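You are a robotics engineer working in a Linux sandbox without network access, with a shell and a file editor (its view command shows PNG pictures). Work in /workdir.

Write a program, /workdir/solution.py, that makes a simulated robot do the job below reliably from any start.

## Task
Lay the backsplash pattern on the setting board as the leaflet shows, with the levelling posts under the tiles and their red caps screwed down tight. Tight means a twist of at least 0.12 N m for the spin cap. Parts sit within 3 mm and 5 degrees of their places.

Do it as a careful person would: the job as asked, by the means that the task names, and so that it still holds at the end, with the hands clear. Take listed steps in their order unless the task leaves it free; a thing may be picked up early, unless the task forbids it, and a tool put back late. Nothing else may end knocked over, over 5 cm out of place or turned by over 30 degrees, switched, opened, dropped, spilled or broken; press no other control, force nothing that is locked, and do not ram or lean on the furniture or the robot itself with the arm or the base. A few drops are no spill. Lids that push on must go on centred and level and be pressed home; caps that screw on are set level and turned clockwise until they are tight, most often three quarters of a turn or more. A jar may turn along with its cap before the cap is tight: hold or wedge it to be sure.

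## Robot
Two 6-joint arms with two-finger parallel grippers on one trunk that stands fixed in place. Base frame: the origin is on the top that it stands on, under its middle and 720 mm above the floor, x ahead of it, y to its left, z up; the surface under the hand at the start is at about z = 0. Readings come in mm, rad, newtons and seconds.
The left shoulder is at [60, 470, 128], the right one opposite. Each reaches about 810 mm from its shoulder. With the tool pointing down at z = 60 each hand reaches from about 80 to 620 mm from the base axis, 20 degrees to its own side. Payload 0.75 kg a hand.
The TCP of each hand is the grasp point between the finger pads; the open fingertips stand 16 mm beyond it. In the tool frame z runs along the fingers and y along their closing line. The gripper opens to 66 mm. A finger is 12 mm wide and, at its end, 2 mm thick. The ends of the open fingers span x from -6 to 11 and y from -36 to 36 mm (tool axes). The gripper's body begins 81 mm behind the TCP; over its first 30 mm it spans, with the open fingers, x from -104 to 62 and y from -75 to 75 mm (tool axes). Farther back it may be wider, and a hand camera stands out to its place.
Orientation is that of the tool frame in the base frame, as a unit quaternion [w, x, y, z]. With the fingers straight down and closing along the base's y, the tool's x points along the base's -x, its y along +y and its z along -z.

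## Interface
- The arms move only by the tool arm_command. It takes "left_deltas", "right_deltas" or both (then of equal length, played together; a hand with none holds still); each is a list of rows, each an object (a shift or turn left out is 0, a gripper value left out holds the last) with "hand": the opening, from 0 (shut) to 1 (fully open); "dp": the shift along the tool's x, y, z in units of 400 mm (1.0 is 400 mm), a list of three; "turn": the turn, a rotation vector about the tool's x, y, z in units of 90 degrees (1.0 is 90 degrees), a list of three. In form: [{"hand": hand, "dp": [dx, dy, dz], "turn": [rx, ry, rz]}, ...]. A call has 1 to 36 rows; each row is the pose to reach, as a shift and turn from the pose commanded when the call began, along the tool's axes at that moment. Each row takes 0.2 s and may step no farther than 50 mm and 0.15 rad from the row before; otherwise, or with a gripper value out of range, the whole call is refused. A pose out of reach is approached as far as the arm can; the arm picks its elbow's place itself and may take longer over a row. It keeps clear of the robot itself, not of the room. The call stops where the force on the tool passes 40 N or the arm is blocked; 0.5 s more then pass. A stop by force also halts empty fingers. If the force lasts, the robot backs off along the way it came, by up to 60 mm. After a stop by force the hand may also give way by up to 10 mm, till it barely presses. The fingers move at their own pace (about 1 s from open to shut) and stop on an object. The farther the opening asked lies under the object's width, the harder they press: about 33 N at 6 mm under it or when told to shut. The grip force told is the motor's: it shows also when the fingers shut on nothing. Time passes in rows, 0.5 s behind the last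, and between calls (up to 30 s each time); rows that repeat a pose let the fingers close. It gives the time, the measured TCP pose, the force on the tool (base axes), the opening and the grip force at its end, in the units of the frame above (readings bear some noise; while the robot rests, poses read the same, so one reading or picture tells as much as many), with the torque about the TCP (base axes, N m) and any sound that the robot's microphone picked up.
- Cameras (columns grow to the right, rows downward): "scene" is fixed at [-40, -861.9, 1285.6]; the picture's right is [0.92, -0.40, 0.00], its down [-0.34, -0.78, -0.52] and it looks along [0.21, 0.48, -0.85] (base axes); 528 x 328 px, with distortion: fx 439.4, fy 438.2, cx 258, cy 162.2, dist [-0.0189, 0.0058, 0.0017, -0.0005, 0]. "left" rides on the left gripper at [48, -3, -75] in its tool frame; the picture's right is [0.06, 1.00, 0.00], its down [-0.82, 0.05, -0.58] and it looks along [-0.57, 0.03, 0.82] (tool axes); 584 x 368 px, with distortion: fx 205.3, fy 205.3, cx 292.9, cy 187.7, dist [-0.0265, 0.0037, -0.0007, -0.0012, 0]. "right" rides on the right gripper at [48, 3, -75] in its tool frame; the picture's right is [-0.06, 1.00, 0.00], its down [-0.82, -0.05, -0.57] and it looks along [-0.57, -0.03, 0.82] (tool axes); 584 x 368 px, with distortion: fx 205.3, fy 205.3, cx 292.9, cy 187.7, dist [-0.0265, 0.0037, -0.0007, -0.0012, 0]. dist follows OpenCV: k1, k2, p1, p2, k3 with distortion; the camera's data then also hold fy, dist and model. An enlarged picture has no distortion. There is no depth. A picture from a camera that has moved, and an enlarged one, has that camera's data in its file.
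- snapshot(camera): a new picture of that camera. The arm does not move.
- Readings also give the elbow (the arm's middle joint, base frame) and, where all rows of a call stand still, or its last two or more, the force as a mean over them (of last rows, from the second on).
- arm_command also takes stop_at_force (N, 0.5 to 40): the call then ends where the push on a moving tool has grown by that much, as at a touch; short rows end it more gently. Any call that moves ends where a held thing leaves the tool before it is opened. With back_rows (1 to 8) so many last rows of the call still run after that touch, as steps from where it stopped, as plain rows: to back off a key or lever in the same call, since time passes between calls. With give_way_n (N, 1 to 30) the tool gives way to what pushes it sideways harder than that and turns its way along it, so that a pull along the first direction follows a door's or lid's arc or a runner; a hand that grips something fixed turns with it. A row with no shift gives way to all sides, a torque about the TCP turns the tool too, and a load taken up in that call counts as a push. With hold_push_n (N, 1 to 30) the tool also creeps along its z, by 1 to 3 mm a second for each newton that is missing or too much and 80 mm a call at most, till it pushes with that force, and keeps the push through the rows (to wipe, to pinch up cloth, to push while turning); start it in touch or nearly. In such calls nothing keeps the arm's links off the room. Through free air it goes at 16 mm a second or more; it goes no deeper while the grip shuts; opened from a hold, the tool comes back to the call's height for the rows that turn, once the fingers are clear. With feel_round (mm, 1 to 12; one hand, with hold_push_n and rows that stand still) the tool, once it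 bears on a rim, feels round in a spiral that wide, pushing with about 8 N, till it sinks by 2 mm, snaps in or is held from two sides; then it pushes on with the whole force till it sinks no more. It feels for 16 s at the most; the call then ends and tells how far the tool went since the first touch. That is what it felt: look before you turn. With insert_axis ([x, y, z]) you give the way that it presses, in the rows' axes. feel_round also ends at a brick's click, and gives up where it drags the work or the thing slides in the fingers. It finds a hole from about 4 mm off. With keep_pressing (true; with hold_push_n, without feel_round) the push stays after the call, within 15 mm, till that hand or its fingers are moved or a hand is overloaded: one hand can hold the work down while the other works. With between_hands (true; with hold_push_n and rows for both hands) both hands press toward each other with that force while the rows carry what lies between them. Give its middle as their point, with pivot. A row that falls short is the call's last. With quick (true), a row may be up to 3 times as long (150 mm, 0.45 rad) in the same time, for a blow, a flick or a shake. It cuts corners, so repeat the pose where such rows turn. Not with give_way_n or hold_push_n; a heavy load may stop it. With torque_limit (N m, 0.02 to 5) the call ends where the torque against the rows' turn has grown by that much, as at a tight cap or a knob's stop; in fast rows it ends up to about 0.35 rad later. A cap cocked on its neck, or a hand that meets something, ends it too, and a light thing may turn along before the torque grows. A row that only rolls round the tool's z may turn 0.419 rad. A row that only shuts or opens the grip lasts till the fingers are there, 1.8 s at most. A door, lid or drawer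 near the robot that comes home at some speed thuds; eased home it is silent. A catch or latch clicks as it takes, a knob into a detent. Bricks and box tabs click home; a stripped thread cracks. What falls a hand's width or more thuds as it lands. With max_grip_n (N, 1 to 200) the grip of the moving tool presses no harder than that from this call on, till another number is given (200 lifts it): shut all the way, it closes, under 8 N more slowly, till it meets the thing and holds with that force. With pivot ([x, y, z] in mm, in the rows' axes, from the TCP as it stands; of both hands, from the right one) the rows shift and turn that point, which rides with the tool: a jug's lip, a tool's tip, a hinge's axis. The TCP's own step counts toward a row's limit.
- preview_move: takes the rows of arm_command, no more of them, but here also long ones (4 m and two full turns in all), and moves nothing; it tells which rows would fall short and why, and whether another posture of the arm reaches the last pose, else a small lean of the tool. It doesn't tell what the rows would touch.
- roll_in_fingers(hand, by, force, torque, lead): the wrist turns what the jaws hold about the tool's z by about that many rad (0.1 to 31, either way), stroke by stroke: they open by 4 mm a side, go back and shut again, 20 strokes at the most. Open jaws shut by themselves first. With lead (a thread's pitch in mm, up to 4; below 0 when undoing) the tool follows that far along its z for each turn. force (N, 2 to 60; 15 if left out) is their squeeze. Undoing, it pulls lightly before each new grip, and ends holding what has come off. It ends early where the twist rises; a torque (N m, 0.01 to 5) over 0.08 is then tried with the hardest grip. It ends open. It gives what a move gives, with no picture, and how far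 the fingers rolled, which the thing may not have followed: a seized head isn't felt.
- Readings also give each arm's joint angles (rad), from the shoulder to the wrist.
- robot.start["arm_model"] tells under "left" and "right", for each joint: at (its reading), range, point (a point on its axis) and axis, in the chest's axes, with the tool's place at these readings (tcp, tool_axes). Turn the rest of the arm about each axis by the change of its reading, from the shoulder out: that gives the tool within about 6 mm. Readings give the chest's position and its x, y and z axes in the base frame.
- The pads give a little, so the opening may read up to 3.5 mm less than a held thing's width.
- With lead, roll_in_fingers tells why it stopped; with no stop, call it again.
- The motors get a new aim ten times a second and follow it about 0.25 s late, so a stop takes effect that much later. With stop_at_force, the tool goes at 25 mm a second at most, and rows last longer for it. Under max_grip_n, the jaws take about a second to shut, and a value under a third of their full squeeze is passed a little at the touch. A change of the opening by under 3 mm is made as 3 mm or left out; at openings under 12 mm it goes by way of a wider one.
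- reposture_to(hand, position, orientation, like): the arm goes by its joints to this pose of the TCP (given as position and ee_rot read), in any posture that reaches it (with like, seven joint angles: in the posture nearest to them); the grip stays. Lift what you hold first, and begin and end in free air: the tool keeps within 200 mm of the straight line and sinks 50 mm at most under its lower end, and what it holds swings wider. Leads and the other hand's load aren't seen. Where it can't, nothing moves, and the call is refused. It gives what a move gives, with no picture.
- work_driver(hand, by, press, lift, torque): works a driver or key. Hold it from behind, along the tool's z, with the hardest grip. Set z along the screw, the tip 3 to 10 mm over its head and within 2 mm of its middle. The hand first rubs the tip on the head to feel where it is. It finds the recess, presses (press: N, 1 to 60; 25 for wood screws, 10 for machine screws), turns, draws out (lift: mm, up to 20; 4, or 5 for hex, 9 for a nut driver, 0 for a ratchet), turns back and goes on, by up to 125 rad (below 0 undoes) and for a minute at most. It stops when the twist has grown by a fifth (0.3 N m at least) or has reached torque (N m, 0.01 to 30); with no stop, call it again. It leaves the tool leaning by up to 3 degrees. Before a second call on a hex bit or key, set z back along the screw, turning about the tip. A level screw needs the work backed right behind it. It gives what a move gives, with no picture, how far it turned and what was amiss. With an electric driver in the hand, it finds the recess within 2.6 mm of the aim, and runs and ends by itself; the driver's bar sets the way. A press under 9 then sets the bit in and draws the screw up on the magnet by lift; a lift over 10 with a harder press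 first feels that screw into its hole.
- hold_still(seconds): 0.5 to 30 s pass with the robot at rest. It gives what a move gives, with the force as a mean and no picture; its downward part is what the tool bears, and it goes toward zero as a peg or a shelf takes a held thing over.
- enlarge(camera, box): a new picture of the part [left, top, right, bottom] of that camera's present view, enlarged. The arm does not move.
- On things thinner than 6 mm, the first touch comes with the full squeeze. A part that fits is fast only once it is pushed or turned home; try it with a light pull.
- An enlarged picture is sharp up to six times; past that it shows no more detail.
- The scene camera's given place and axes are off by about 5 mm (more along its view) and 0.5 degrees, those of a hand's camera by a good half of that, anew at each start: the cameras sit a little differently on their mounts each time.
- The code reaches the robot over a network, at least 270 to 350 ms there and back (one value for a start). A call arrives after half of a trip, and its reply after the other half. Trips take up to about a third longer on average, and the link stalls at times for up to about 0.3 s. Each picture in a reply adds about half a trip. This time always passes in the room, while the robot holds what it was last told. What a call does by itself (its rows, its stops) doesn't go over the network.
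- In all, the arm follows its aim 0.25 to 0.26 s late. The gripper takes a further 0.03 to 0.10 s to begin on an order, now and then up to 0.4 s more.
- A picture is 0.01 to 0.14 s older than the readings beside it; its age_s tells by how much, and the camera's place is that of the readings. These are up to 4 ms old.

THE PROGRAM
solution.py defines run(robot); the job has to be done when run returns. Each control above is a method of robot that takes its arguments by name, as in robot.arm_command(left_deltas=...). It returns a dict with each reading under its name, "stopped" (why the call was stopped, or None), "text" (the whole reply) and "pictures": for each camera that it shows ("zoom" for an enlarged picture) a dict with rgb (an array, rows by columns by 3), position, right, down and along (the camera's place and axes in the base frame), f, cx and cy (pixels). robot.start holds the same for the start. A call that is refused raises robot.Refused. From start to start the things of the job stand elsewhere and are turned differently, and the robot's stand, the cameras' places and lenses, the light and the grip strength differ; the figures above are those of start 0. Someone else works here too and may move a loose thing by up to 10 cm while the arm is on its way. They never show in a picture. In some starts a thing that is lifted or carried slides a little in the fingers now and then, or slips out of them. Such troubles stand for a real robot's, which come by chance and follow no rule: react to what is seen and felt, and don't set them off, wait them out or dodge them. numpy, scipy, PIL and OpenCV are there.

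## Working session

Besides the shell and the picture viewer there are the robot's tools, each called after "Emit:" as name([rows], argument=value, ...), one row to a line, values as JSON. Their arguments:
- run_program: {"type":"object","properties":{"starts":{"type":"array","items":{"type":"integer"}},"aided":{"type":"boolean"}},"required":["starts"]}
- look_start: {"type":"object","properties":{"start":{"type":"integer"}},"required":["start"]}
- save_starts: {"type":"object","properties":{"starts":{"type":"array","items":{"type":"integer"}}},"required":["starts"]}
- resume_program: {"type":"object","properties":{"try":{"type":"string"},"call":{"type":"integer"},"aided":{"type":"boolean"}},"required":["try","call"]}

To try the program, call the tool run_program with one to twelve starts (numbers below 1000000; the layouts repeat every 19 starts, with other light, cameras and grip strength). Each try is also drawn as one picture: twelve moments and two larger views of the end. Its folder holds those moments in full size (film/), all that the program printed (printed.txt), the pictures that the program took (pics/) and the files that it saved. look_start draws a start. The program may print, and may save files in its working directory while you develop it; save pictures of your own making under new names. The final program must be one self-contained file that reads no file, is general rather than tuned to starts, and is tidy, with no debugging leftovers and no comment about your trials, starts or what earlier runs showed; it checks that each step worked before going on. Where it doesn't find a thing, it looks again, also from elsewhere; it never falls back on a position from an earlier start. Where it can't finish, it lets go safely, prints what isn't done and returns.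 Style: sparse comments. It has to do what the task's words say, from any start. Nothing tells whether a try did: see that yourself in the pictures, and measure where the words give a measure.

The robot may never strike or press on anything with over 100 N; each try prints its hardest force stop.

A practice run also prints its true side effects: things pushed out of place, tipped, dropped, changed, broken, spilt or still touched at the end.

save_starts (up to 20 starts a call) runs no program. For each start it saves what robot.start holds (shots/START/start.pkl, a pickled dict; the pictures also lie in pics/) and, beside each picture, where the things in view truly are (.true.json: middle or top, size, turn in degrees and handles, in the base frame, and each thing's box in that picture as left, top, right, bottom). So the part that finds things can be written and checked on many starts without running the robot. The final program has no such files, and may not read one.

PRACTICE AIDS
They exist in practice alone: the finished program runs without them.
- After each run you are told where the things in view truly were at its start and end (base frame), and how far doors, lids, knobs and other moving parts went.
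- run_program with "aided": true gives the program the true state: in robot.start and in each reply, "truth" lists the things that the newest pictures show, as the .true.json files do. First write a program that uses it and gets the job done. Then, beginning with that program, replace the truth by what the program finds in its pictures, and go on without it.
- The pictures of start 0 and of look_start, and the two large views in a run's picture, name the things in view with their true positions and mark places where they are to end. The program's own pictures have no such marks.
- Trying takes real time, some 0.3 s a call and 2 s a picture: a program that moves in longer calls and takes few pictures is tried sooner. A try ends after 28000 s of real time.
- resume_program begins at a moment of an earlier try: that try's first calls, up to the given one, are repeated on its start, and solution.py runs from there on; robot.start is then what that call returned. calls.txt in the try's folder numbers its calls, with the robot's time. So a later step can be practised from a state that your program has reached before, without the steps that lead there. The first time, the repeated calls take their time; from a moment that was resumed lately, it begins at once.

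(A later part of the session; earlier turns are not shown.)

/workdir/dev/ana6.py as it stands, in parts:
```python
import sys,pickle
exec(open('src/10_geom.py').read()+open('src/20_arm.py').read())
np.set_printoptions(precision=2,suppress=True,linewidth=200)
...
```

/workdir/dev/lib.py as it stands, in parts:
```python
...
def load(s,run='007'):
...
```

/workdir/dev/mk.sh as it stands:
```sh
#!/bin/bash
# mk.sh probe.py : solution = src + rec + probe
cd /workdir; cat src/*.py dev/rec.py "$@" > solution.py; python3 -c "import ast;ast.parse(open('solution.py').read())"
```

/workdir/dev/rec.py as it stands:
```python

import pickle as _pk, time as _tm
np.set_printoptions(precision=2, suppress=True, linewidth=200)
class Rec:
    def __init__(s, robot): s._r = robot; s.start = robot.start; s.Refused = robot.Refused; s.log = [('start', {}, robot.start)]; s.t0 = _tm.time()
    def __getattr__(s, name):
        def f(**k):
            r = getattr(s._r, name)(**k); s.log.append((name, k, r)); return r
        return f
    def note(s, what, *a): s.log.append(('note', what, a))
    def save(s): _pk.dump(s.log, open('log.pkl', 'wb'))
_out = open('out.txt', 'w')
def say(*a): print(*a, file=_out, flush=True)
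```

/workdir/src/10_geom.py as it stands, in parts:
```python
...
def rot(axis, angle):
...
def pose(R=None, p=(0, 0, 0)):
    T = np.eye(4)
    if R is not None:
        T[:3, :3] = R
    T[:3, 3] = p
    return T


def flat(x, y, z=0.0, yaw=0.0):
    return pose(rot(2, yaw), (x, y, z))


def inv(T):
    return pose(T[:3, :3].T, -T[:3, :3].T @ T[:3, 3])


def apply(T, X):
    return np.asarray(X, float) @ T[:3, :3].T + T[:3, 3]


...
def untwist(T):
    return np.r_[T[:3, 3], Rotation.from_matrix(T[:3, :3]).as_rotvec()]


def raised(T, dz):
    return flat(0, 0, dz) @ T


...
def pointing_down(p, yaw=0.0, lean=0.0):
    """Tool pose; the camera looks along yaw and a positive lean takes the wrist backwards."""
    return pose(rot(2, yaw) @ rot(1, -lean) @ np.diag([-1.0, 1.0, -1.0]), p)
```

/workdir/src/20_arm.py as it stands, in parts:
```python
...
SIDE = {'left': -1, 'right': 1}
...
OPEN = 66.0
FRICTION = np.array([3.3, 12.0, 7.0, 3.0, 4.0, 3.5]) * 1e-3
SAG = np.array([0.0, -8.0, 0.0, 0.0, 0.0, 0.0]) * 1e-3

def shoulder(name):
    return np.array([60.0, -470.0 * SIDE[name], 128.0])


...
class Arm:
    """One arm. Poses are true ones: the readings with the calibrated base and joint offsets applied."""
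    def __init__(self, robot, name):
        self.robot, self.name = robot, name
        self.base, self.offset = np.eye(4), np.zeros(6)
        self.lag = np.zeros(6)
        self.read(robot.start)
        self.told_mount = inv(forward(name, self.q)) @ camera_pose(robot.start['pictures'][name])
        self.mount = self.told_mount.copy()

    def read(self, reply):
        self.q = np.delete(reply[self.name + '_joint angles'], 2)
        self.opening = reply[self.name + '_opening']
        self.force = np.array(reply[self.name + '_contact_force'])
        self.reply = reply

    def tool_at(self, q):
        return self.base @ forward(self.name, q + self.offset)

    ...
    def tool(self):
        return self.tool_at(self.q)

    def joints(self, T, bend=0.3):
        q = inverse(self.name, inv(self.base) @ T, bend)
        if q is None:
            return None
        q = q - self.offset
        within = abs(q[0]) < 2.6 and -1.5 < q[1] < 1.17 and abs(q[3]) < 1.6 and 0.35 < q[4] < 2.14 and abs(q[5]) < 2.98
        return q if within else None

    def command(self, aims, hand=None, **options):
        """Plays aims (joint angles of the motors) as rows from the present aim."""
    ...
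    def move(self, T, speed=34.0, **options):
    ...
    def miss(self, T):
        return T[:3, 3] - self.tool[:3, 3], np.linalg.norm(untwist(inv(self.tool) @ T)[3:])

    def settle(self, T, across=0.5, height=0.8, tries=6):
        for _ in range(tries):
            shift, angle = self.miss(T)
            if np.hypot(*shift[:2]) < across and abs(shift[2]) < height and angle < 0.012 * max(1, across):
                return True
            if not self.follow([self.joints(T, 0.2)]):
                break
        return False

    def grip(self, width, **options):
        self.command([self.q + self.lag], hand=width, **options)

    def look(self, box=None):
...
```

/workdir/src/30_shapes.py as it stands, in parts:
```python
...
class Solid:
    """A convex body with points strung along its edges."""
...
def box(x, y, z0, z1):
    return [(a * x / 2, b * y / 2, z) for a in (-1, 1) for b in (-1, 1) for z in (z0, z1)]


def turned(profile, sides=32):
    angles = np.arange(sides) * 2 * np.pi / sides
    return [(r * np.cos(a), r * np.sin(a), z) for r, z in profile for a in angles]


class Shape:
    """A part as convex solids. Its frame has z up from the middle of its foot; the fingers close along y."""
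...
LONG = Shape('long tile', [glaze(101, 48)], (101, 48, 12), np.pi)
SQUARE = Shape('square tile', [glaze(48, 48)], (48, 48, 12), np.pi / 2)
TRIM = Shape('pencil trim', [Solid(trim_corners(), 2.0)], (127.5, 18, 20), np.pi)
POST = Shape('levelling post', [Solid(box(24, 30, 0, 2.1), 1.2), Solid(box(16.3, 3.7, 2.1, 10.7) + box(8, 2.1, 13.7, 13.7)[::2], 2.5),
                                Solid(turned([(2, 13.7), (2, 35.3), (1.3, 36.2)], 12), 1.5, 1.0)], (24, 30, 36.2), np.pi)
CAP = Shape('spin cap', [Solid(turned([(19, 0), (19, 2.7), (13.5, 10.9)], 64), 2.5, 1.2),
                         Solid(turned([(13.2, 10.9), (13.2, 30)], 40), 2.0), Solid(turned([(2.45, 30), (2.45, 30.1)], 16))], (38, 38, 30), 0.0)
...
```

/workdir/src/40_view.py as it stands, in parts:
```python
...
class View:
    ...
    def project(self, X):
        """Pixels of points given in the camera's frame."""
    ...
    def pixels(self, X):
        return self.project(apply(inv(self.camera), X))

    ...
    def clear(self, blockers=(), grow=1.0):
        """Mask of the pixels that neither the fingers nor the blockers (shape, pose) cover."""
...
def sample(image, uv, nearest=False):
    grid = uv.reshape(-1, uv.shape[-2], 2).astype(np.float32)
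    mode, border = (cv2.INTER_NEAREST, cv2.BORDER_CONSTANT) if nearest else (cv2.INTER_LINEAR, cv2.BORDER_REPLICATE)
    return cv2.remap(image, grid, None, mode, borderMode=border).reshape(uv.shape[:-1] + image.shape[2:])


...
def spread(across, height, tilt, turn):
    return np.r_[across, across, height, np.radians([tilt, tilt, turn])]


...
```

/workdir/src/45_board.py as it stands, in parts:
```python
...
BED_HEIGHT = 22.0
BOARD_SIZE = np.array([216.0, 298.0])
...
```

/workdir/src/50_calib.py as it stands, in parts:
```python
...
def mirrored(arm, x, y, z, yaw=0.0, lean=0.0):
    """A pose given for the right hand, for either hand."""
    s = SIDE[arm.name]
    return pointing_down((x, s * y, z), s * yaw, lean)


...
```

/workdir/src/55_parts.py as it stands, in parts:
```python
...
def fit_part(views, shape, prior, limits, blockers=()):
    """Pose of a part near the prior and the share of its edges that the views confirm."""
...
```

View /tmp/m.png

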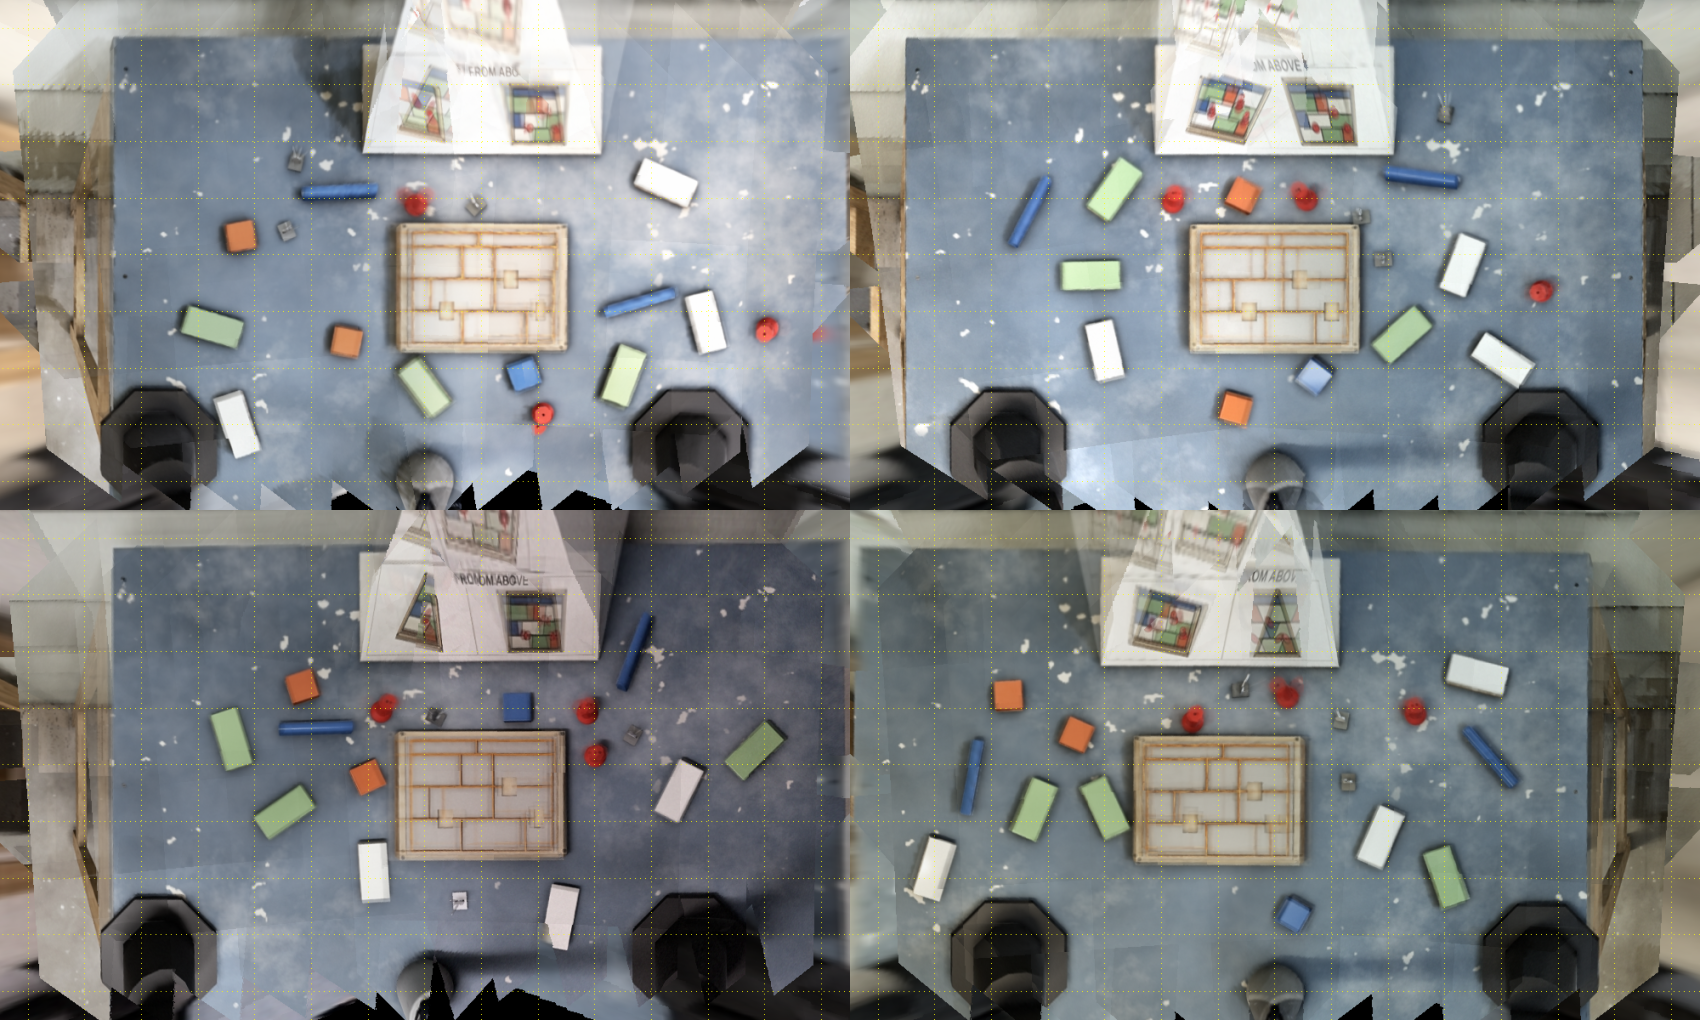

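```bash
cd /workdir && cat > /tmp/t13.py <<'E'
exec(open('/workdir/dev/lib.py').read())
for s in (0,2,9,14,7,5):
    arms,B,o=load(s); best=[]
    for x0 in np.arange(228,250,3.):
      for lean in np.radians(np.arange(20,42,2.)):
        u,w=np.meshgrid(np.arange(10,330,3.),np.arange(-200,200,3.),indexing='ij')
        X=apply(B,np.dstack([x0+u*np.sin(lean),w,-22+u*np.cos(lean)])); L=[];M=[]
        for v in [v for v in o['survey'] if v.note[1] in(0,7,8)]:
            if not hasattr(v,'hp'): v.hp=cv2.GaussianBlur(v.colour[...,0],(0,0),1.5)-cv2.GaussianBlur(v.colour[...,0],(0,0),6); v.m=v.clear(grow=3)
            uv=v.pixels(X); M.append(sample(v.m,uv,True)); L.append(sample(v.hp,uv)*M[-1])
        L=np.array(L); best.append((((L.sum(0)**2).sum()-(L**2).sum())/(L**2).sum(),x0,np.degrees(lean)))
    print(s,B[:2,3],max(best))
E
python3 /tmp/t13.py
cat > src/60_survey.py <<'E'

# ---------------------------------------------------------------- survey

KINDS = {'post': POST, 'trim': TRIM, 'green': LONG, 'white': LONG, 'orange': SQUARE, 'blue': SQUARE, 'cap': CAP}
STOCK = {'post': 3, 'trim': 2, 'green': 3, 'white': 3, 'orange': 2, 'blue': 1, 'cap': 3}
# Brightness, red and blue of the parts against the table's.
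COLOURS = {'post': (-0.03, 0.06, -0.07), 'trim': (-0.11, -0.24, 0.28), 'green': (0.22, -0.04, -0.29), 'white': (0.5, 0.06, -0.07),
           'orange': (0.0, 0.6, -0.47), 'blue': (-0.07, -0.27, 0.29), 'cap': (-0.22, 0.9, -0.18)}

BOARD = Shape('board', [Solid(box(*BOARD_SIZE, -BED_HEIGHT, 0), 500)], (*BOARD_SIZE, BED_HEIGHT), np.pi)
EASEL = Shape('leaflet', [Solid([(x, y, z - BED_HEIGHT) for y in (-215, 215) for x, z in ((232, 0), (440, 0), (440, 360))], 500)], (1, 1, 1), 0)
ARM_FOOT = Shape('arm foot', [Solid(turned([(108, 0), (108, 22)], 16), 500), Solid(turned([(68, 0), (68, 170)], 16), 500)], (1, 1, 1), 0)
MAST = Shape('mast', [Solid(turned([(62, 0), (62, 50)], 16), 500), Solid(turned([(40, 0), (40, 250)], 16), 500)], (1, 1, 1), 0)


def fixtures(board):
    return [(BOARD, board), (EASEL, board), (MAST, np.eye(4))] + [(ARM_FOOT, flat(*shoulder(name)[:2])) for name in SIDE]


class Part:
    def __init__(self, kind, T, score=1.0):
        self.kind, self.shape, self.pose, self.score = kind, KINDS[kind], T, score

    @property
    def at(self):
        return self.pose[:2, 3]


class Grid:
    """A top view's cells over a rectangle of the table."""

    def __init__(self, low, high, cell):
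        self.low, self.cell = np.array(low, float), cell
        self.xy = np.dstack(np.meshgrid(*(np.arange(a, b, cell) for a, b in zip(low, high)), indexing='ij'))
        self.shape = self.xy.shape[:2]

    def fill(self, image, corners, value):
        cells = (corners[:, :2] - self.low)[:, ::-1] / self.cell
        cv2.fillConvexPoly(image, (cv2.convexHull(cells.astype(np.float32)) * 16).round().astype(np.int32), value, shift=4)

    def cover(self, things):
        image = np.zeros(self.shape, np.uint8)
        for shape, T in things:
            for solid in shape.solids:
                self.fill(image, apply(T, solid.corners), 1)
        return image > 0


def ramp(value, low, high):
    return np.clip((value - low) / (high - low), 0, 1)


def colour_share(kind, colour):
    """How well colours, taken against the table's, fit a kind of part."""
    light, red, blue = np.moveaxis(colour, -1, 0)
    if kind == 'white':
        return ramp(light, 0.1, 0.3) * ramp(blue, -0.24, -0.16) * ramp(blue - red, 0.1, 0.0)
    if kind == 'green':
        return ramp(-blue - 1.5 * np.maximum(red, 0), 0.08, 0.2)
    if kind == 'orange':
        return ramp(red, 0.15, 0.35) * ramp(-blue - 0.45 * red, -0.05, 0.05)
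    if kind == 'cap':
        return ramp(red, 0.2, 0.45) * ramp(-blue - 0.45 * red, 0.05, -0.05)
    return ramp(blue - red, 0.08, 0.3)


def top_view(views, grid, height, fixed):
    """Colours at a height above the table, taken against the table's own, and where they are known."""
    X = np.dstack([grid.xy, np.full(grid.shape, height)])
    free = ~grid.cover(fixed)
    total, weights = np.zeros(X.shape, np.float32), np.zeros(grid.shape, np.float32)
    for view in views:
        local = apply(inv(view.camera), X)
        uv, distance = view.project(local), np.linalg.norm(local, axis=2)
        seen = (sample(view.clear(fixed, 2.0), uv, True) > 0) & (local[..., 2] > 40) & (distance < 2.2 * view.eye[2]) & free
        if seen.sum() > 500:
            colour = sample(view.colour, uv)
            weight = seen * (300 / distance) ** 6
            total += (colour - np.median(colour[seen][::7], axis=0)) * weight[..., None]
            weights += weight
    colour, known = total / (weights[..., None] + 1e-9), weights > 0
    coarse = ndimage.median_filter(colour[::8, ::8], size=(13, 13, 1), mode='nearest')
    return (colour - cv2.resize(coarse, grid.shape[::-1])) * known[..., None], known


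def outline_box(grid, size, yaw, grow=0.0):
    half = int(np.hypot(*size[:2]) / 2 / grid.cell) + 8
    xy = np.dstack(np.mgrid[-half:half + 1, -half:half + 1]) * grid.cell @ rot(2, yaw)[:2, :2]
    return np.abs(xy) - size[:2] / 2 - grow


def peaks(grid, scores, yaws, floor, count):
    best = scores.max(0)
    cells = np.argwhere((best == ndimage.maximum_filter(best, 13)) & (best > floor))
    cells = sorted(map(tuple, cells), key=lambda cell: -best[cell])[:count]
    return [(flat(*grid.xy[cell], 0, yaws[scores[:, cell[0], cell[1]].argmax()]), best[cell]) for cell in cells]


def coloured_spots(kind, grid, colour):
    shape, share = KINDS[kind], colour_share(kind, colour).astype(np.float32)
    yaws = np.arange(0, shape.period, np.radians(7.5)) if shape.period else [0.0]
    scores = []
    for yaw in yaws:
        outside = outline_box(grid, shape.size, yaw)
        outside = outside.max(2) if shape.period else np.linalg.norm(outline_box(grid, np.zeros(3) , 0.0)[:1, :1], axis=2) * 0 + np.linalg.norm(outside + shape.size[:2] / 2, axis=2) - 17
        inner, rim = outside < -1, (outside > 3) & (outside < 9)
        scores.append(cv2.filter2D(share, -1, (inner / inner.sum() - rim / rim.sum()).astype(np.float32)))
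    return peaks(grid, np.array(scores), yaws, 0.3, STOCK[kind] + 3)


def post_spots(grid, colour, free):
    """Places where straight edges frame a plate of the post's size."""
    slopes = [cv2.Sobel(cv2.GaussianBlur(colour * (1, 2, 2), (0, 0), 0.7), -1, *d, scale=0.125) for d in ((0, 1), (1, 0))]
    power = (slopes[0] ** 2 + slopes[1] ** 2).sum(2)
    yaws, scores = np.radians(np.arange(0, 180, 10)), []
    for yaw in yaws:
        outside, score = outline_box(grid, POST.size, yaw), 0
        for axis, way in enumerate(rot(2, yaw)[:2, :2].T):
            facing = ((slopes[0] * way[0] + slopes[1] * way[1]) ** 2).sum(2)
            side = (np.abs(outside[..., axis]) < 1.2) & (outside[..., 1 - axis] < -1)
            edge = (2 * facing - power) / (power + 0.02 ** 2) * free
            score = score + cv2.filter2D(edge.astype(np.float32), -1, (side / side.sum() / 2).astype(np.float32))
        scores.append(score * free)
    return peaks(grid, np.array(scores), yaws, 0.15, 9)


def nearest_views(views, T, blockers, count=3):
    middle = apply(T, [[0, 0, 10]])
    shown = [v for v in views if apply(inv(v.camera), middle)[0, 2] > 40 and sample(v.clear(blockers, 4.0), v.pixels(middle), True)[0]]
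    return sorted(shown, key=lambda v: np.linalg.norm(v.eye - middle))[:count]


def find_parts(views, grid, fixed, kinds):
    """The loose parts that the views show, likeliest first, and the cells that they cover."""
    colour, known = top_view(views, grid, 12.0, fixed)
    found = []
    for kind in KINDS:
        if kind != 'post':
            for T, score in coloured_spots(kind, grid, colour):
                T, share = fit_part(nearest_views(views, T, fixed), KINDS[kind], T, spread(2, 0.5, 0.1, 4 if KINDS[kind].period else 0.1), fixed)
                found.append(Part(kind, T, score * share))
    parts = []
    for part in sorted(found, key=lambda part: -part.score):
        if part.score > 0.25 and all(np.linalg.norm(part.at - other.at) > 25 for other in parts):
            parts.append(part)
    if 'post' in kinds:
        colour, known = top_view(views, grid, 2.0, fixed)
        taken = ndimage.binary_dilation(grid.cover([(p.shape, p.pose) for p in parts]), iterations=4)
        for T, score in post_spots(grid, colour, ndimage.binary_erosion(known, iterations=2) & ~taken):
            near = nearest_views(views, T, fixed)
            T, share = max((fit_part(near, POST, T @ flat(0, 0, 0, turn), spread(2, 0.5, 0.1, 5), fixed) for turn in (0, np.pi / 2)), key=lambda fit: fit[1])
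            middle = np.linalg.norm(grid.xy - T[:2, 3], axis=2) < 11
            part = Part('post', T, score * share)
            part.debug = (score, share, np.percentile(colour[middle][:, 0], [10, 50]), np.median(colour[middle], axis=0)[1:])
            parts.append(part)
    return parts, known
E
python3 - <<'E'
s=open('/workdir/src/60_survey.py').read()
s=s.replace("np.linalg.norm(outline_box(grid, np.zeros(3) , 0.0)[:1, :1], axis=2) * 0 + ","")
open('/workdir/src/60_survey.py','w').write(s)
E
cat > /tmp/t14.py <<'E'
exec(open('/workdir/dev/lib.py').read())
def kind_of(n): return 'post' if 'post' in n else 'cap' if 'cap' in n else 'trim' if 'trim' in n else n.split()[0]
for s in (0,2,5,11,14,18):
    arms,B,o=load(s); t0=time.time()
    g=Grid((40,B[1,3]-640),(B[0,3]+420,B[1,3]+640),1.5)
    parts,known=find_parts(o['survey'],g,fixtures(B),KINDS)
    tr=lambda p:min([np.linalg.norm(p.at-t['centre'][:2]) for t in o['truth'] if kind_of(t['name'])==p.kind])
    print(s,'t %.1f'%(time.time()-t0),' '.join('%s %.2f%s'%(p.kind[:2],p.score,'' if tr(p)<15 else '!') for p in parts if p.kind!='post'))
    for p in parts:
        if p.kind=='post': print('   ','TRUE ' if tr(p)<15 else 'false',p.at.round(),np.hstack(p.debug))
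E
python3 /tmp/t14.py
```

```text
0 [345.1  -97.89] (np.float32(0.62833995), np.float64(234.0), np.float64(29.999999999999996))
2 [ 340.32 -100.43] (np.float32(0.70325595), np.float64(237.0), np.float64(28.0))
9 [336.14  97.93] (np.float32(0.5652315), np.float64(237.0), np.float64(28.0))
14 [338.81   0.37] (np.float32(0.24470782), np.float64(228.0), np.float64(36.0))
7 [288.13 -51.86] (np.float32(0.2725144), np.float64(228.0), np.float64(20.0))
5 [340.37 -97.38] (np.float32(0.4712268), np.float64(228.0), np.float64(34.0))
0 t 7.7 wh 0.96 bl 0.93 gr 0.93 or 0.93 or 0.90 wh 0.88 gr 0.87 tr 0.86 tr 0.79 wh 0.78 gr 0.76 ca 0.64 ca 0.53! ca 0.48
    TRUE  [159. -62.] [ 0.88  0.72 -0.17  0.19  0.07 -0.07]
    TRUE  [ 452. -367.] [ 0.72  0.63 -0.35 -0.14  0.05 -0.07]
    TRUE  [485. -20.] [ 0.68  0.66 -0.71 -0.41  0.04 -0.05]
    TRUE  [143. -62.] [ 0.44  0.29  0.    0.08  0.02 -0.02]
    false [511.  58.] [ 0.41  0.28 -0.57 -0.35  0.9  -0.15]
    false [555. 178.] [ 0.41  0.33 -0.05  0.4   0.08 -0.09]
    false [ 606. -411.] [ 0.4   0.34 -0.04  0.27  0.07 -0.08]
    false [ 180. -551.] [ 0.4   0.14 -0.    0.03 -0.    0.  ]
    false [ 656. -394.] [ 0.38  0.3  -0.7  -0.22 -0.21  0.26]
2 t 7.4 or 0.91 or 0.90 gr 0.87 wh 0.85 tr 0.82 bl 0.71 gr 0.65 tr 0.57 wh 0.53 gr 0.53 wh 0.47 ca 0.44 ca 0.33
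    TRUE  [442. 243.] [ 0.81  0.7  -0.14 -0.02  0.09 -0.1 ]
    TRUE  [565. 226.] [ 0.68  0.62 -0.25 -0.1   0.09 -0.11]
    TRUE  [487. -90.] [ 0.59  0.56 -0.33 -0.21  0.05 -0.08]
    false [484.  20.] [ 0.58  0.35 -0.78 -0.69  0.96 -0.15]
    false [700. 174.] [ 0.57  0.27 -0.54 -0.48  0.02 -0.08]
    false [506.  -6.] [ 0.55  0.31 -0.27 -0.1   0.33 -0.05]
    false [505.  43.] [ 0.54  0.2  -0.41 -0.17  0.26 -0.06]
    false [130. 293.] [ 0.48  0.25 -0.1  -0.01  0.01 -0.  ]
    false [667. 155.] [ 0.48  0.27 -0.62 -0.56  0.03 -0.11]
5 t 7.2 wh 0.97 wh 0.95 or 0.92 wh 0.91 or 0.90 gr 0.89 gr 0.81 bl 0.76 gr 0.69 tr 0.64 tr 0.58 ca 0.42 ca 0.38 ca 0.34
    TRUE  [444. 103.] [ 0.71  0.57 -0.11 -0.04  0.06 -0.08]
    TRUE  [ 581. -359.] [ 0.6   0.38 -0.35 -0.23  0.05 -0.07]
    TRUE  [503.  95.] [ 0.51  0.41 -0.1  -0.02  0.05 -0.05]
    false [ 594. -368.] [ 0.48  0.43 -0.15  0.03  0.06 -0.08]
    false [562. 179.] [ 0.48  0.31  0.01  0.35  0.07 -0.08]
    false [666. 230.] [ 0.46  0.3  -0.5  -0.17 -0.2   0.26]
    false [476.  76.] [ 0.39  0.23  0.01  0.03  0.   -0.  ]
    false [400.  86.] [ 0.37  0.1   0.01  0.07  0.02 -0.02]
    false [ 585. -405.] [ 0.37  0.25  0.02  0.28  0.07 -0.09]
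11 t 7.6 wh 0.95 or 0.93 gr 0.90 wh 0.85 bl 0.83 gr 0.81 or 0.76 tr 0.75 tr 0.72 wh 0.71 gr 0.69 ca 0.52 ca 0.47 ca 0.39!
    TRUE  [ 524. -160.] [ 0.64  0.61 -0.14 -0.04  0.05 -0.05]
    TRUE  [507. 165.] [ 0.61  0.44 -0.12 -0.05  0.05 -0.06]
    TRUE  [489.  83.] [ 0.5   0.36 -0.1  -0.03  0.05 -0.07]
    false [565. 273.] [ 0.49  0.33 -0.    0.3   0.06 -0.07]
    false [ 597. -288.] [ 0.44  0.38 -0.01  0.29  0.05 -0.06]
    false [ 93. 623.] [ 0.41  0.2   0.13  0.31  0.07 -0.09]
    false [665. 250.] [ 0.39  0.21 -0.2  -0.17  0.01 -0.02]
    false [674. 267.] [ 0.39  0.26 -0.15  0.02  0.03 -0.06]
    false [477. 189.] [ 0.38  0.21  0.05  0.16  0.04 -0.04]
14 t 7.5 wh 0.96 wh 0.96 gr 0.95 gr 0.91 or 0.89 gr 0.87 wh 0.85 or 0.83 tr 0.81 tr 0.75 ca 0.46 ca 0.46! ca 0.44
    TRUE  [ 392. -192.] [ 0.82  0.63 -0.26 -0.11  0.08 -0.08]
    TRUE  [ 648. -302.] [ 0.63  0.68 -0.31 -0.09  0.11 -0.11]
    TRUE  [ 467. -153.] [ 0.56  0.49 -0.39 -0.24  0.06 -0.09]
    false [186. -82.] [ 0.46  0.33  0.26  0.29 -0.05  0.08]
    false [190. -71.] [ 0.45  0.15  0.28  0.3  -0.04  0.08]
    false [ 599. -282.] [ 0.43  0.36 -0.01  0.31  0.07 -0.08]
    false [520. -39.] [ 0.41  0.2  -0.44 -0.19  0.54 -0.1 ]
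    false [546.  41.] [ 0.41  0.3   0.01  0.04  0.01 -0.  ]
    false [ 90. 628.] [ 0.4   0.13  0.09  0.28  0.06 -0.06]
18 t 7.0 wh 0.94 wh 0.93 or 0.93 gr 0.91 or 0.91 bl 0.84 tr 0.77 wh 0.77 gr 0.77 tr 0.72 gr 0.72 ca 0.49 ca 0.49 ca 0.46!
    TRUE  [184.  23.] [ 0.9   0.76 -0.05  0.21  0.08 -0.06]
    TRUE  [ 330. -178.] [ 0.86  0.67 -0.09  0.    0.08 -0.09]
    TRUE  [469.  13.] [ 0.46  0.48 -0.22 -0.14  0.05 -0.07]
    false [ 87. 623.] [ 0.44  0.26  0.12  0.32  0.07 -0.06]
    false [  61. -335.] [ 0.41  0.2  -0.1   0.05  0.03 -0.04]
    false [662. 264.] [ 0.39  0.23 -0.16 -0.12  0.01 -0.03]
    false [681. 279.] [ 0.37  0.27 -0.11  0.07  0.05 -0.07]
    false [ 585. -300.] [ 0.36  0.28  0.    0.3   0.06 -0.06]
    false [ 600. -307.] [ 0.36  0.32 -0.01  0.25  0.05 -0.05]
```

```bash
cd /workdir && python3 - <<'E'
s=open('/workdir/src/60_survey.py').read()
s=s.replace("return ramp(blue - red, 0.08, 0.3)","return ramp(blue - red, 0.05, 0.2)")
s=s.replace('''        outside = outside.max(2) if shape.period else np.linalg.norm(outside + shape.size[:2] / 2, axis=2) - 17
        inner, rim = outside < -1, (outside > 3) & (outside < 9)
''','''        outside = outside.max(2) if shape.period else np.linalg.norm(outside + shape.size[:2] / 2, axis=2) - 15
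        inner, rim = outside < -1, np.abs(outside - (6 if shape.period else 16)) < 3
''')
i=s.index('def find_parts')
s=s[:i]+'''def distinct(candidates, floor):
    parts = []
    for part in sorted(candidates, key=lambda part: -part.score):
        if part.score > floor and not any(part.covers(other.at) or other.covers(part.at) for other in parts):
            parts.append(part)
    return parts


def find_parts(views, grid, fixed):
    """The loose parts that the views show, likeliest first, and the cells that the views cover."""
    colour, known = top_view(views, grid, 12.0, fixed)
    found = []
    for kind, shape in KINDS.items():
        for T, score in coloured_spots(kind, grid, colour) if shape is not POST else ():
            limits = spread(2, 0.5, 0.1, 4) if shape.period else spread(4, 0.5, 0.1, 0.1)
            T, share = fit_part(nearest_views(views, T, fixed), shape, T, limits, fixed)
            found.append(Part(kind, T, score * (share if shape.period else 0.5 + 0.5 * share)))
    parts, posts = distinct(found, 0.3), []
    colour, known = top_view(views, grid, 2.0, fixed)
    taken = ndimage.binary_dilation(grid.cover([(p.shape, p.pose) for p in parts]), iterations=4)
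    for T, score in post_spots(grid, colour, ndimage.binary_erosion(known, iterations=2) & ~taken):
        middle = colour[np.linalg.norm(grid.xy - T[:2, 3], axis=2) < 11]
        grey = ramp(np.linalg.norm(np.median(middle, axis=0)[1:] - COLOURS['post'][1:]), 0.12, 0.05)
        shaded = 0.5 + 0.5 * ramp(np.percentile(middle[:, 0], 5), 0.0, -0.1)
        if grey > 0:
            near = nearest_views(views, T, fixed)
            fits = [fit_part(near, POST, T @ flat(0, 0, 0, turn), spread(2, 0.5, 0.1, 5), fixed) for turn in (0, np.pi / 2)]
            T, share = max(fits, key=lambda fit: fit[1])
            posts.append(Part('post', T, 2 * score * share * grey * shaded))
    return parts + distinct(posts, 0.15), known
'''
s=s.replace('''        return self.pose[:2, 3]

''','''        return self.pose[:2, 3]

    def covers(self, xy, margin=10.0):
        return (np.abs(apply(inv(self.pose), [*xy, self.pose[2, 3]])[:2]) < self.shape.size[:2] / 2 + margin).all()

''',1)
open('/workdir/src/60_survey.py','w').write(s)
E
cat >> dev/lib.py <<'E'
def kind_of(n): return 'post' if 'post' in n else 'cap' if 'cap' in n else 'trim' if 'trim' in n else n.split()[0]
E
cat > /tmp/t14.py <<'E'
exec(open('/workdir/dev/lib.py').read())
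W={}
for s in map(int,sys.argv[1:]):
    arms,B,o=load(s); t0=time.time()
    g=Grid((40,B[1,3]-640),(B[0,3]+420,B[1,3]+640),1.5)
    parts,known=find_parts([v for v in o['survey']],g,fixtures(B))
    tr=lambda p:min([np.linalg.norm(p.at-t['centre'][:2]) for t in o['truth'] if kind_of(t['name'])==p.kind])
    cnt={k:sum(p.kind==k for p in parts) for k in KINDS}
    print(s,{k:c for k,c in cnt.items() if c!=STOCK[k]},' '.join('%s %.2f%s'%(p.kind[:2],p.score,'' if tr(p)<15 else '!') for p in parts if p.score<.6 or tr(p)>15 or p.kind=='post'))
    e=[]
    for v in o['close']:
        k=kind_of(v.note[0]['name']); p=min([p for p in parts if p.kind==k],key=lambda p:np.linalg.norm(p.at-v.note[0]['centre'][:2]))
        T,q=fit_part([v],p.shape,p.pose,spread(2.5,1,.3,4 if k!='cap' else .1)); d=untwist(inv(p.pose)@T)
        if q<.7 or np.abs(d[:2]).max()>2.5 or abs(d[5])>.08: e.append('%s q%.2f %s %.0f'%(k,q,d[:3].round(1),np.degrees(d[5])))
    print('     ',e)
    pickle.dump((B,[(p.kind,p.pose,p.score) for p in parts]),open(f'/tmp/world{s}.pkl','wb'))
E
export OMP_NUM_THREADS=1; python3 /tmp/t14.py 0 1 2 3 4 5 > /tmp/a.txt & python3 /tmp/t14.py 7 9 11 13 14 18 > /tmp/b.txt; wait; cat /tmp/a.txt /tmp/b.txt
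```

```text
0 {'cap': 1} po 1.27 po 0.90 po 0.89
      ['cap q0.00 [0. 0. 0.] 0']
1 {'post': 4, 'cap': 1} bl 0.86! ca 0.86! tr 0.78! po 0.84 po 0.70 po 0.48 po 0.19!
      ['cap q0.00 [0. 0. 0.] 0']
2 {'post': 4, 'cap': 1} wh 0.53 gr 0.53 tr 0.52 wh 0.47 po 1.14 po 0.84 po 0.67 po 0.30!
      ['trim q0.01 [-0.1  0.5 -0. ] -0', 'cap q0.00 [0. 0. 0.] 0']
3 {'post': 4, 'cap': 1} ca 0.80! po 1.34 po 1.05 po 1.02 po 0.16!
      ['cap q0.00 [0. 0. 0.] 0', 'cap q0.00 [0. 0. 0.] 0']
4 {'post': 4, 'cap': 1} po 0.77 po 0.76 po 0.60 po 0.30!
      ['cap q0.00 [0. 0. 0.] 0', 'cap q0.00 [0. 0. 0.] 0']
5 {'post': 4, 'cap': 1} tr 0.55 tr 0.54 po 0.81 po 0.46 po 0.42 po 0.15!
      ['cap q0.00 [0. 0. 0.] 0', 'orange q0.00 [0. 0. 0.] 0', 'cap q0.00 [0. 0. 0.] 0']
7 {'post': 4, 'cap': 1} po 0.86 po 0.76 po 0.75 po 0.16!
      ['cap q0.00 [0. 0. 0.] 0', 'cap q0.00 [0. 0. 0.] 0']
9 {'cap': 1} po 1.01 po 0.68 po 0.68
      ['cap q0.00 [0. 0. 0.] 0']
11 {'post': 5, 'cap': 1} ca 0.75! po 0.78 po 0.54 po 0.36 po 0.17! po 0.16!
      ['cap q0.00 [0. 0. 0.] 0', 'white q0.21 [-1.   3.6  0.1] -6', 'post q0.79 [-0.3  4.6  0.2] -8']
13 {'post': 4} ca 0.88! po 1.22 po 1.18 po 1.00 po 0.24!
      []
14 {'post': 4, 'cap': 1} bl 0.48 po 1.03 po 0.72 po 0.55 po 0.16!
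      ['white q0.21 [6.6 1.3 0.1] 3']
18 {'post': 4, 'cap': 1} po 1.25 po 1.15 po 0.44 po 0.16!
      ['cap q0.00 [0. 0. 0.] 0']
```

```bash
cd /workdir && python3 - <<'E'
s=open('/workdir/src/60_survey.py').read()
i=s.index('def peaks'); j=s.index('def coloured_spots')
s=s[:i]+'''def peaks(grid, scores, yaws, floor, count):
    best, found = cv2.GaussianBlur(scores.max(0), (0, 0), 1.0), []
    while len(found) < count and best.max() > floor:
        i, j = np.unravel_index(best.argmax(), best.shape)
        found.append((flat(*grid.xy[i, j], 0, yaws[scores[:, i, j].argmax()]), best[i, j]))
        best[np.linalg.norm(grid.xy - grid.xy[i, j], axis=2) < 20] = 0
    return found


'''+s[j:]
s=s.replace("distinct(posts, 0.15)","distinct(posts, 0.2)").replace("0.3, STOCK[kind] + 3)","0.3, 2 * STOCK[kind] + 3)")
open('/workdir/src/60_survey.py','w').write(s)
E
export OMP_NUM_THREADS=1; python3 /tmp/t14.py 0 1 2 3 4 5 > /tmp/a.txt & python3 /tmp/t14.py 7 9 11 13 14 18 > /tmp/b.txt; wait; cat /tmp/a.txt /tmp/b.txt | paste - -
```

```text
0 {'post': 4} ca 0.86! po 1.02 po 0.77 po 0.76 po 0.21!	      []
1 {'post': 4} ca 0.86! ca 0.85! bl 0.82! tr 0.74! po 0.75 po 0.62 po 0.38 po 0.28!	      []
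2 {'post': 5} ca 0.83! wh 0.51 gr 0.50 tr 0.50 wh 0.46 po 0.98 po 0.76 po 0.60 po 0.29! po 0.24!	      ['trim q0.01 [-0.1  0.5 -0. ] -0']
3 {'post': 4} ca 0.79! po 1.14 po 0.90 po 0.90 po 0.21!	      []
4 {'post': 5} po 0.68 po 0.66 po 0.54 po 0.25! po 0.24!	      []
5 {} tr 0.53 tr 0.53 po 0.73 po 0.41 po 0.34	      ['orange q0.00 [0. 0. 0.] 0', 'cap q0.00 [0. 0. 0.] 0']
7 {} bl 0.57 po 0.75 po 0.67 po 0.67	      []
9 {'post': 4} po 0.92 po 0.61 po 0.61 po 0.22!	      []
11 {} ca 0.75! po 0.69 po 0.49 po 0.31	      ['white q0.21 [-1.   3.6  0.1] -6', 'post q0.79 [-0.3  4.6  0.2] -8']
13 {} ca 0.87! po 1.05 po 1.02 po 0.85	      []
14 {'post': 4} ca 0.85! bl 0.46 po 0.91 po 0.63 po 0.47 po 0.20!	      ['white q0.21 [6.6 1.3 0.1] 3']
18 {} ca 0.80! po 1.05 po 0.99 po 0.39	      []
```

```bash
cd /workdir
mkdir -p dev/worlds && cp /tmp/world*.pkl dev/worlds/
python3 - <<'E'
s=open('src/20_arm.py').read()
s=s.replace("FRICTION = np.array([3.3, 12.0, 7.0, 3.0, 4.0, 3.5]) * 1e-3\n","FRICTION = np.array([2.8, 11.0, 5.5, 2.5, 3.0, 3.0]) * 1e-3\nSTICTION = np.array([4.5, 14.0, 8.0, 4.5, 4.5, 4.5]) * 1e-3\n")
i=s.index("    def settle"); j=s.index("    def grip")
s=s[:i]+'''    def nudge(self, change):
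        """Moves some joints by a little and eases the pull on the others, so that they stay stuck."""
        way = np.sign(change)
        stuck = np.where(way * self.lag > FRICTION, np.abs(self.lag) + 1.5e-3, 0)
        lead = np.where(way == 0, 0.5 * self.lag, way * np.max([np.abs(change) + FRICTION, STICTION, stuck], axis=0))
        start = self.q
        done = self.command([self.q + lead] * 2)
        self.lag = np.where((self.q - start) * way > 1.4e-3, way * FRICTION, self.lag)
        return done

    def settle(self, T, across=0.5, height=0.8, tries=8, exact=False):
        """Closes in on T: with the large joints as far as friction lets them, the rest with the wrist."""
        for turn in range(tries + 1):
            if exact:
                self.look()
            error = self.miss(T)
            J = np.stack([self.miss(self.tool_at(self.q + d)) / 1e-4 for d in np.eye(6) * 1e-4], 1)
            change = np.linalg.solve(J, error)
            if np.hypot(*error[:2]) < across and abs(error[2]) < height and np.abs(error[3:]).max() < 0.015:
                return True
            coarse = np.where(np.abs(change) > 3e-3, change, 0) * (1, 1, 1, 0, 0, 0)
            if abs(error[2] - J[2] @ coarse) > 0.8 * height:
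                coarse[2] += (error[2] - J[2] @ coarse) / J[2, 2]
            rest = error - J @ coarse
            fine = np.linalg.solve(J[[0, 1, 5], 3:], rest[[0, 1, 5]])
            fine = np.where(np.abs(fine) > (3e-3 * across, 3e-3 * across, 5e-3), fine, 0)
            self.trace.append((error, np.r_[coarse[:3], fine], self.q, self.lag))
            if turn == tries or not self.nudge(np.r_[coarse[:3], fine]):
                break
        return False

'''+s[j:]
s=s.replace("        return T[:3, 3] - self.tool[:3, 3], np.linalg.norm(untwist(inv(self.tool) @ T)[3:])","""        tool = self.tool
        return np.r_[T[:3, 3] - tool[:3, 3], Rotation.from_matrix(T[:3, :3] @ tool[:3, :3].T).as_rotvec()]""")
s=s.replace("        self.lag = np.zeros(6)\n        self.read","        self.lag, self.trace = np.zeros(6), []\n        self.read")
open('src/20_arm.py','w').write(s)
E
cat > dev/p7.py <<'E'
def run(robot):
    robot=Rec(robot); rng=np.random.default_rng(1)
    L,R=Arm(robot,'left'),Arm(robot,'right'); out=[]
    L.move(mirrored(L,260,-560,240,0.3))
    for i in range(14):
        while True:
            T=pointing_down([rng.uniform(220,430),rng.uniform(-220,60),95],rng.choice([0,1.57,-1.57]),rng.choice([0,0,.2]))
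            if R.joints(raised(T,40)) is not None and R.joints(T) is not None: break
        R.move(raised(T,40)); T=flat(*rng.normal(0,1.2,2))@T
        R.move(raised(T,12),12); m1=R.miss(raised(T,12))
        R.trace=[]; ok=R.settle(raised(T,12),0.4,1.0,exact=i%2==0); R.look(); m2=R.miss(raised(T,12)); n=len(R.trace)
        for e,c,q,l in R.trace: say('      ',e[:3],'want',1000*c,'q',1000*(q-R.trace[0][2]),'lag',1000*l)
        R.move(flat(*m2[:2]*0)@T,6); R.look(); m3=R.miss(T)
        say(i,'arrive',m1[:3],'settled',ok,n,m2[:3],np.degrees(m2[3:]),'down',m3[:3]); out.append(np.r_[m1[:3],m2[:3],m3[:3],n])
        R.move(raised(T,40))
    print(np.sqrt(np.mean(np.square(out),0)))
E
dev/mk.sh dev/p7.py
```

```text
(no output)
```

Emit:
run_program(starts=[6,8])

```text
start 6: the program ran to its end; ended at 254 s after 198 calls; force stops 0; side effects: none; picture: runs/008_start6/film.png
truly, at the start (base frame, mm): white long tile middle [246.0, 215.0, 6.0], turned 153.0 degrees; green long tile middle [500.0, -417.0, 6.0], turned 93.0 degrees; orange square tile middle [501.0, 219.0, 6.0], turned -132.0 degrees; blue square tile middle [314.0, -246.0, 6.0], turned 169.0 degrees; white long tile middle [191.0, -284.0, 6.0], turned 29.0 degrees; green long tile middle [349.0, 335.0, 6.0], turned -10.0 degrees; green long tile middle [407.0, 443.0, 6.0], turned 6.0 degrees; orange square tile middle [520.0, 91.0, 6.0], turned 51.0 degrees; white long tile middle [336.0, -519.0, 6.0], turned 169.0 degrees; blue pencil trim middle [562.0, 343.0, 10.0], turned -137.0 degrees; blue pencil trim middle [506.0, -148.0, 10.0], turned 103.0 degrees; levelling post middle [487.0, -17.0, 18.0], turned -21.0 degrees; levelling post middle [411.0, -215.0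, 18.0], turned -77.0 degrees; levelling post middle [399.0, -302.0, 18.0], turned 109.0 degrees; spin cap middle [134.0, -75.0, 15.0], turned 110.0 degrees; spin cap middle [300.0, -344.0, 15.0], turned 79.0 degrees
truly, at the end (base frame, mm): white long tile middle [246.0, 215.0, 6.0], turned 153.0 degrees; green long tile middle [500.0, -417.0, 6.0], turned 93.0 degrees; orange square tile middle [501.0, 219.0, 6.0], turned -132.0 degrees; blue square tile middle [314.0, -246.0, 6.0], turned 169.0 degrees; white long tile middle [191.0, -284.0, 6.0], turned 29.0 degrees; green long tile middle [349.0, 335.0, 6.0], turned -10.0 degrees; green long tile middle [407.0, 443.0, 6.0], turned 6.0 degrees; orange square tile middle [520.0, 91.0, 6.0], turned 51.0 degrees; white long tile middle [336.0, -519.0, 6.0], turned 169.0 degrees; blue pencil trim middle [562.0, 343.0, 10.0], turned -137.0 degrees; blue pencil trim middle [506.0, -148.0, 10.0], turned 103.0 degrees; levelling post middle [487.0, -17.0, 18.0], turned -21.0 degrees; levelling post middle [411.0, -215.0, 18.0], turned -77.0 degrees; levelling post middle [399.0, -302.0, 18.0], turned 109.0 degrees; spin cap middle [134.0, -75.0, 15.0], turned 110.0 degrees; spin cap middle [300.0, -344.0, 15.0], turned 79.0 degrees
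[1.12 0.7  1.45 0.44 0.4  0.84 0.78 0.7  0.85 5.83]

start 8: the program ran to its end; ended at 296 s after 220 calls; force stops 0; side effects: none; picture: runs/008_start8/film.png
truly, at the start (base frame, mm): white long tile middle [352.0, 313.0, 6.0], turned -93.0 degrees; green long tile middle [437.0, -211.0, 6.0], turned -86.0 degrees; orange square tile middle [208.0, 207.0, 6.0], turned -163.0 degrees; blue square tile middle [522.0, -416.0, 6.0], turned 132.0 degrees; white long tile middle [535.0, -251.0, 6.0], turned 12.0 degrees; green long tile middle [457.0, 190.0, 6.0], turned 18.0 degrees; green long tile middle [379.0, 492.0, 6.0], turned 162.0 degrees; orange square tile middle [490.0, 100.0, 6.0], turned -160.0 degrees; white long tile middle [210.0, -267.0, 6.0], turned -28.0 degrees; blue pencil trim middle [547.0, 336.0, 10.0], turned 92.0 degrees; blue pencil trim middle [228.0, -175.0, 10.0], turned 177.0 degrees; levelling post middle [156.0, 20.0, 18.0], turned 178.0 degrees; levelling post middle [370.0, -227.0, 18.0], turned -30.0 degrees; levelling post middle [205.0, 78.0, 18.0], turned 95.0 degrees; spin cap middle [207.0, -370.0, 15.0], turned 6.0 degrees; spin cap middle [380.0, -380.0, 15.0], turned -112.0 degrees
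truly, at the end (base frame, mm): white long tile middle [352.0, 313.0, 6.0], turned -93.0 degrees; green long tile middle [437.0, -211.0, 6.0], turned -86.0 degrees; orange square tile middle [208.0, 207.0, 6.0], turned -163.0 degrees; blue square tile middle [522.0, -416.0, 6.0], turned 132.0 degrees; white long tile middle [535.0, -251.0, 6.0], turned 12.0 degrees; green long tile middle [457.0, 190.0, 6.0], turned 18.0 degrees; green long tile middle [379.0, 492.0, 6.0], turned 162.0 degrees; orange square tile middle [490.0, 100.0, 6.0], turned -160.0 degrees; white long tile middle [210.0, -267.0, 6.0], turned -28.0 degrees; blue pencil trim middle [547.0, 336.0, 10.0], turned 92.0 degrees; blue pencil trim middle [228.0, -175.0, 10.0], turned 177.0 degrees; levelling post middle [156.0, 20.0, 18.0], turned 178.0 degrees; levelling post middle [370.0, -227.0, 18.0], turned -30.0 degrees; levelling post middle [205.0, 78.0, 18.0], turned 95.0 degrees; spin cap middle [380.0, -380.0, 15.0], turned -112.0 degrees; spin cap middle [284.0, 209.0, 15.0], turned -108.0 degrees
[1.07 0.87 1.43 0.65 0.64 0.8  0.79 1.18 1.16 6.92]
```

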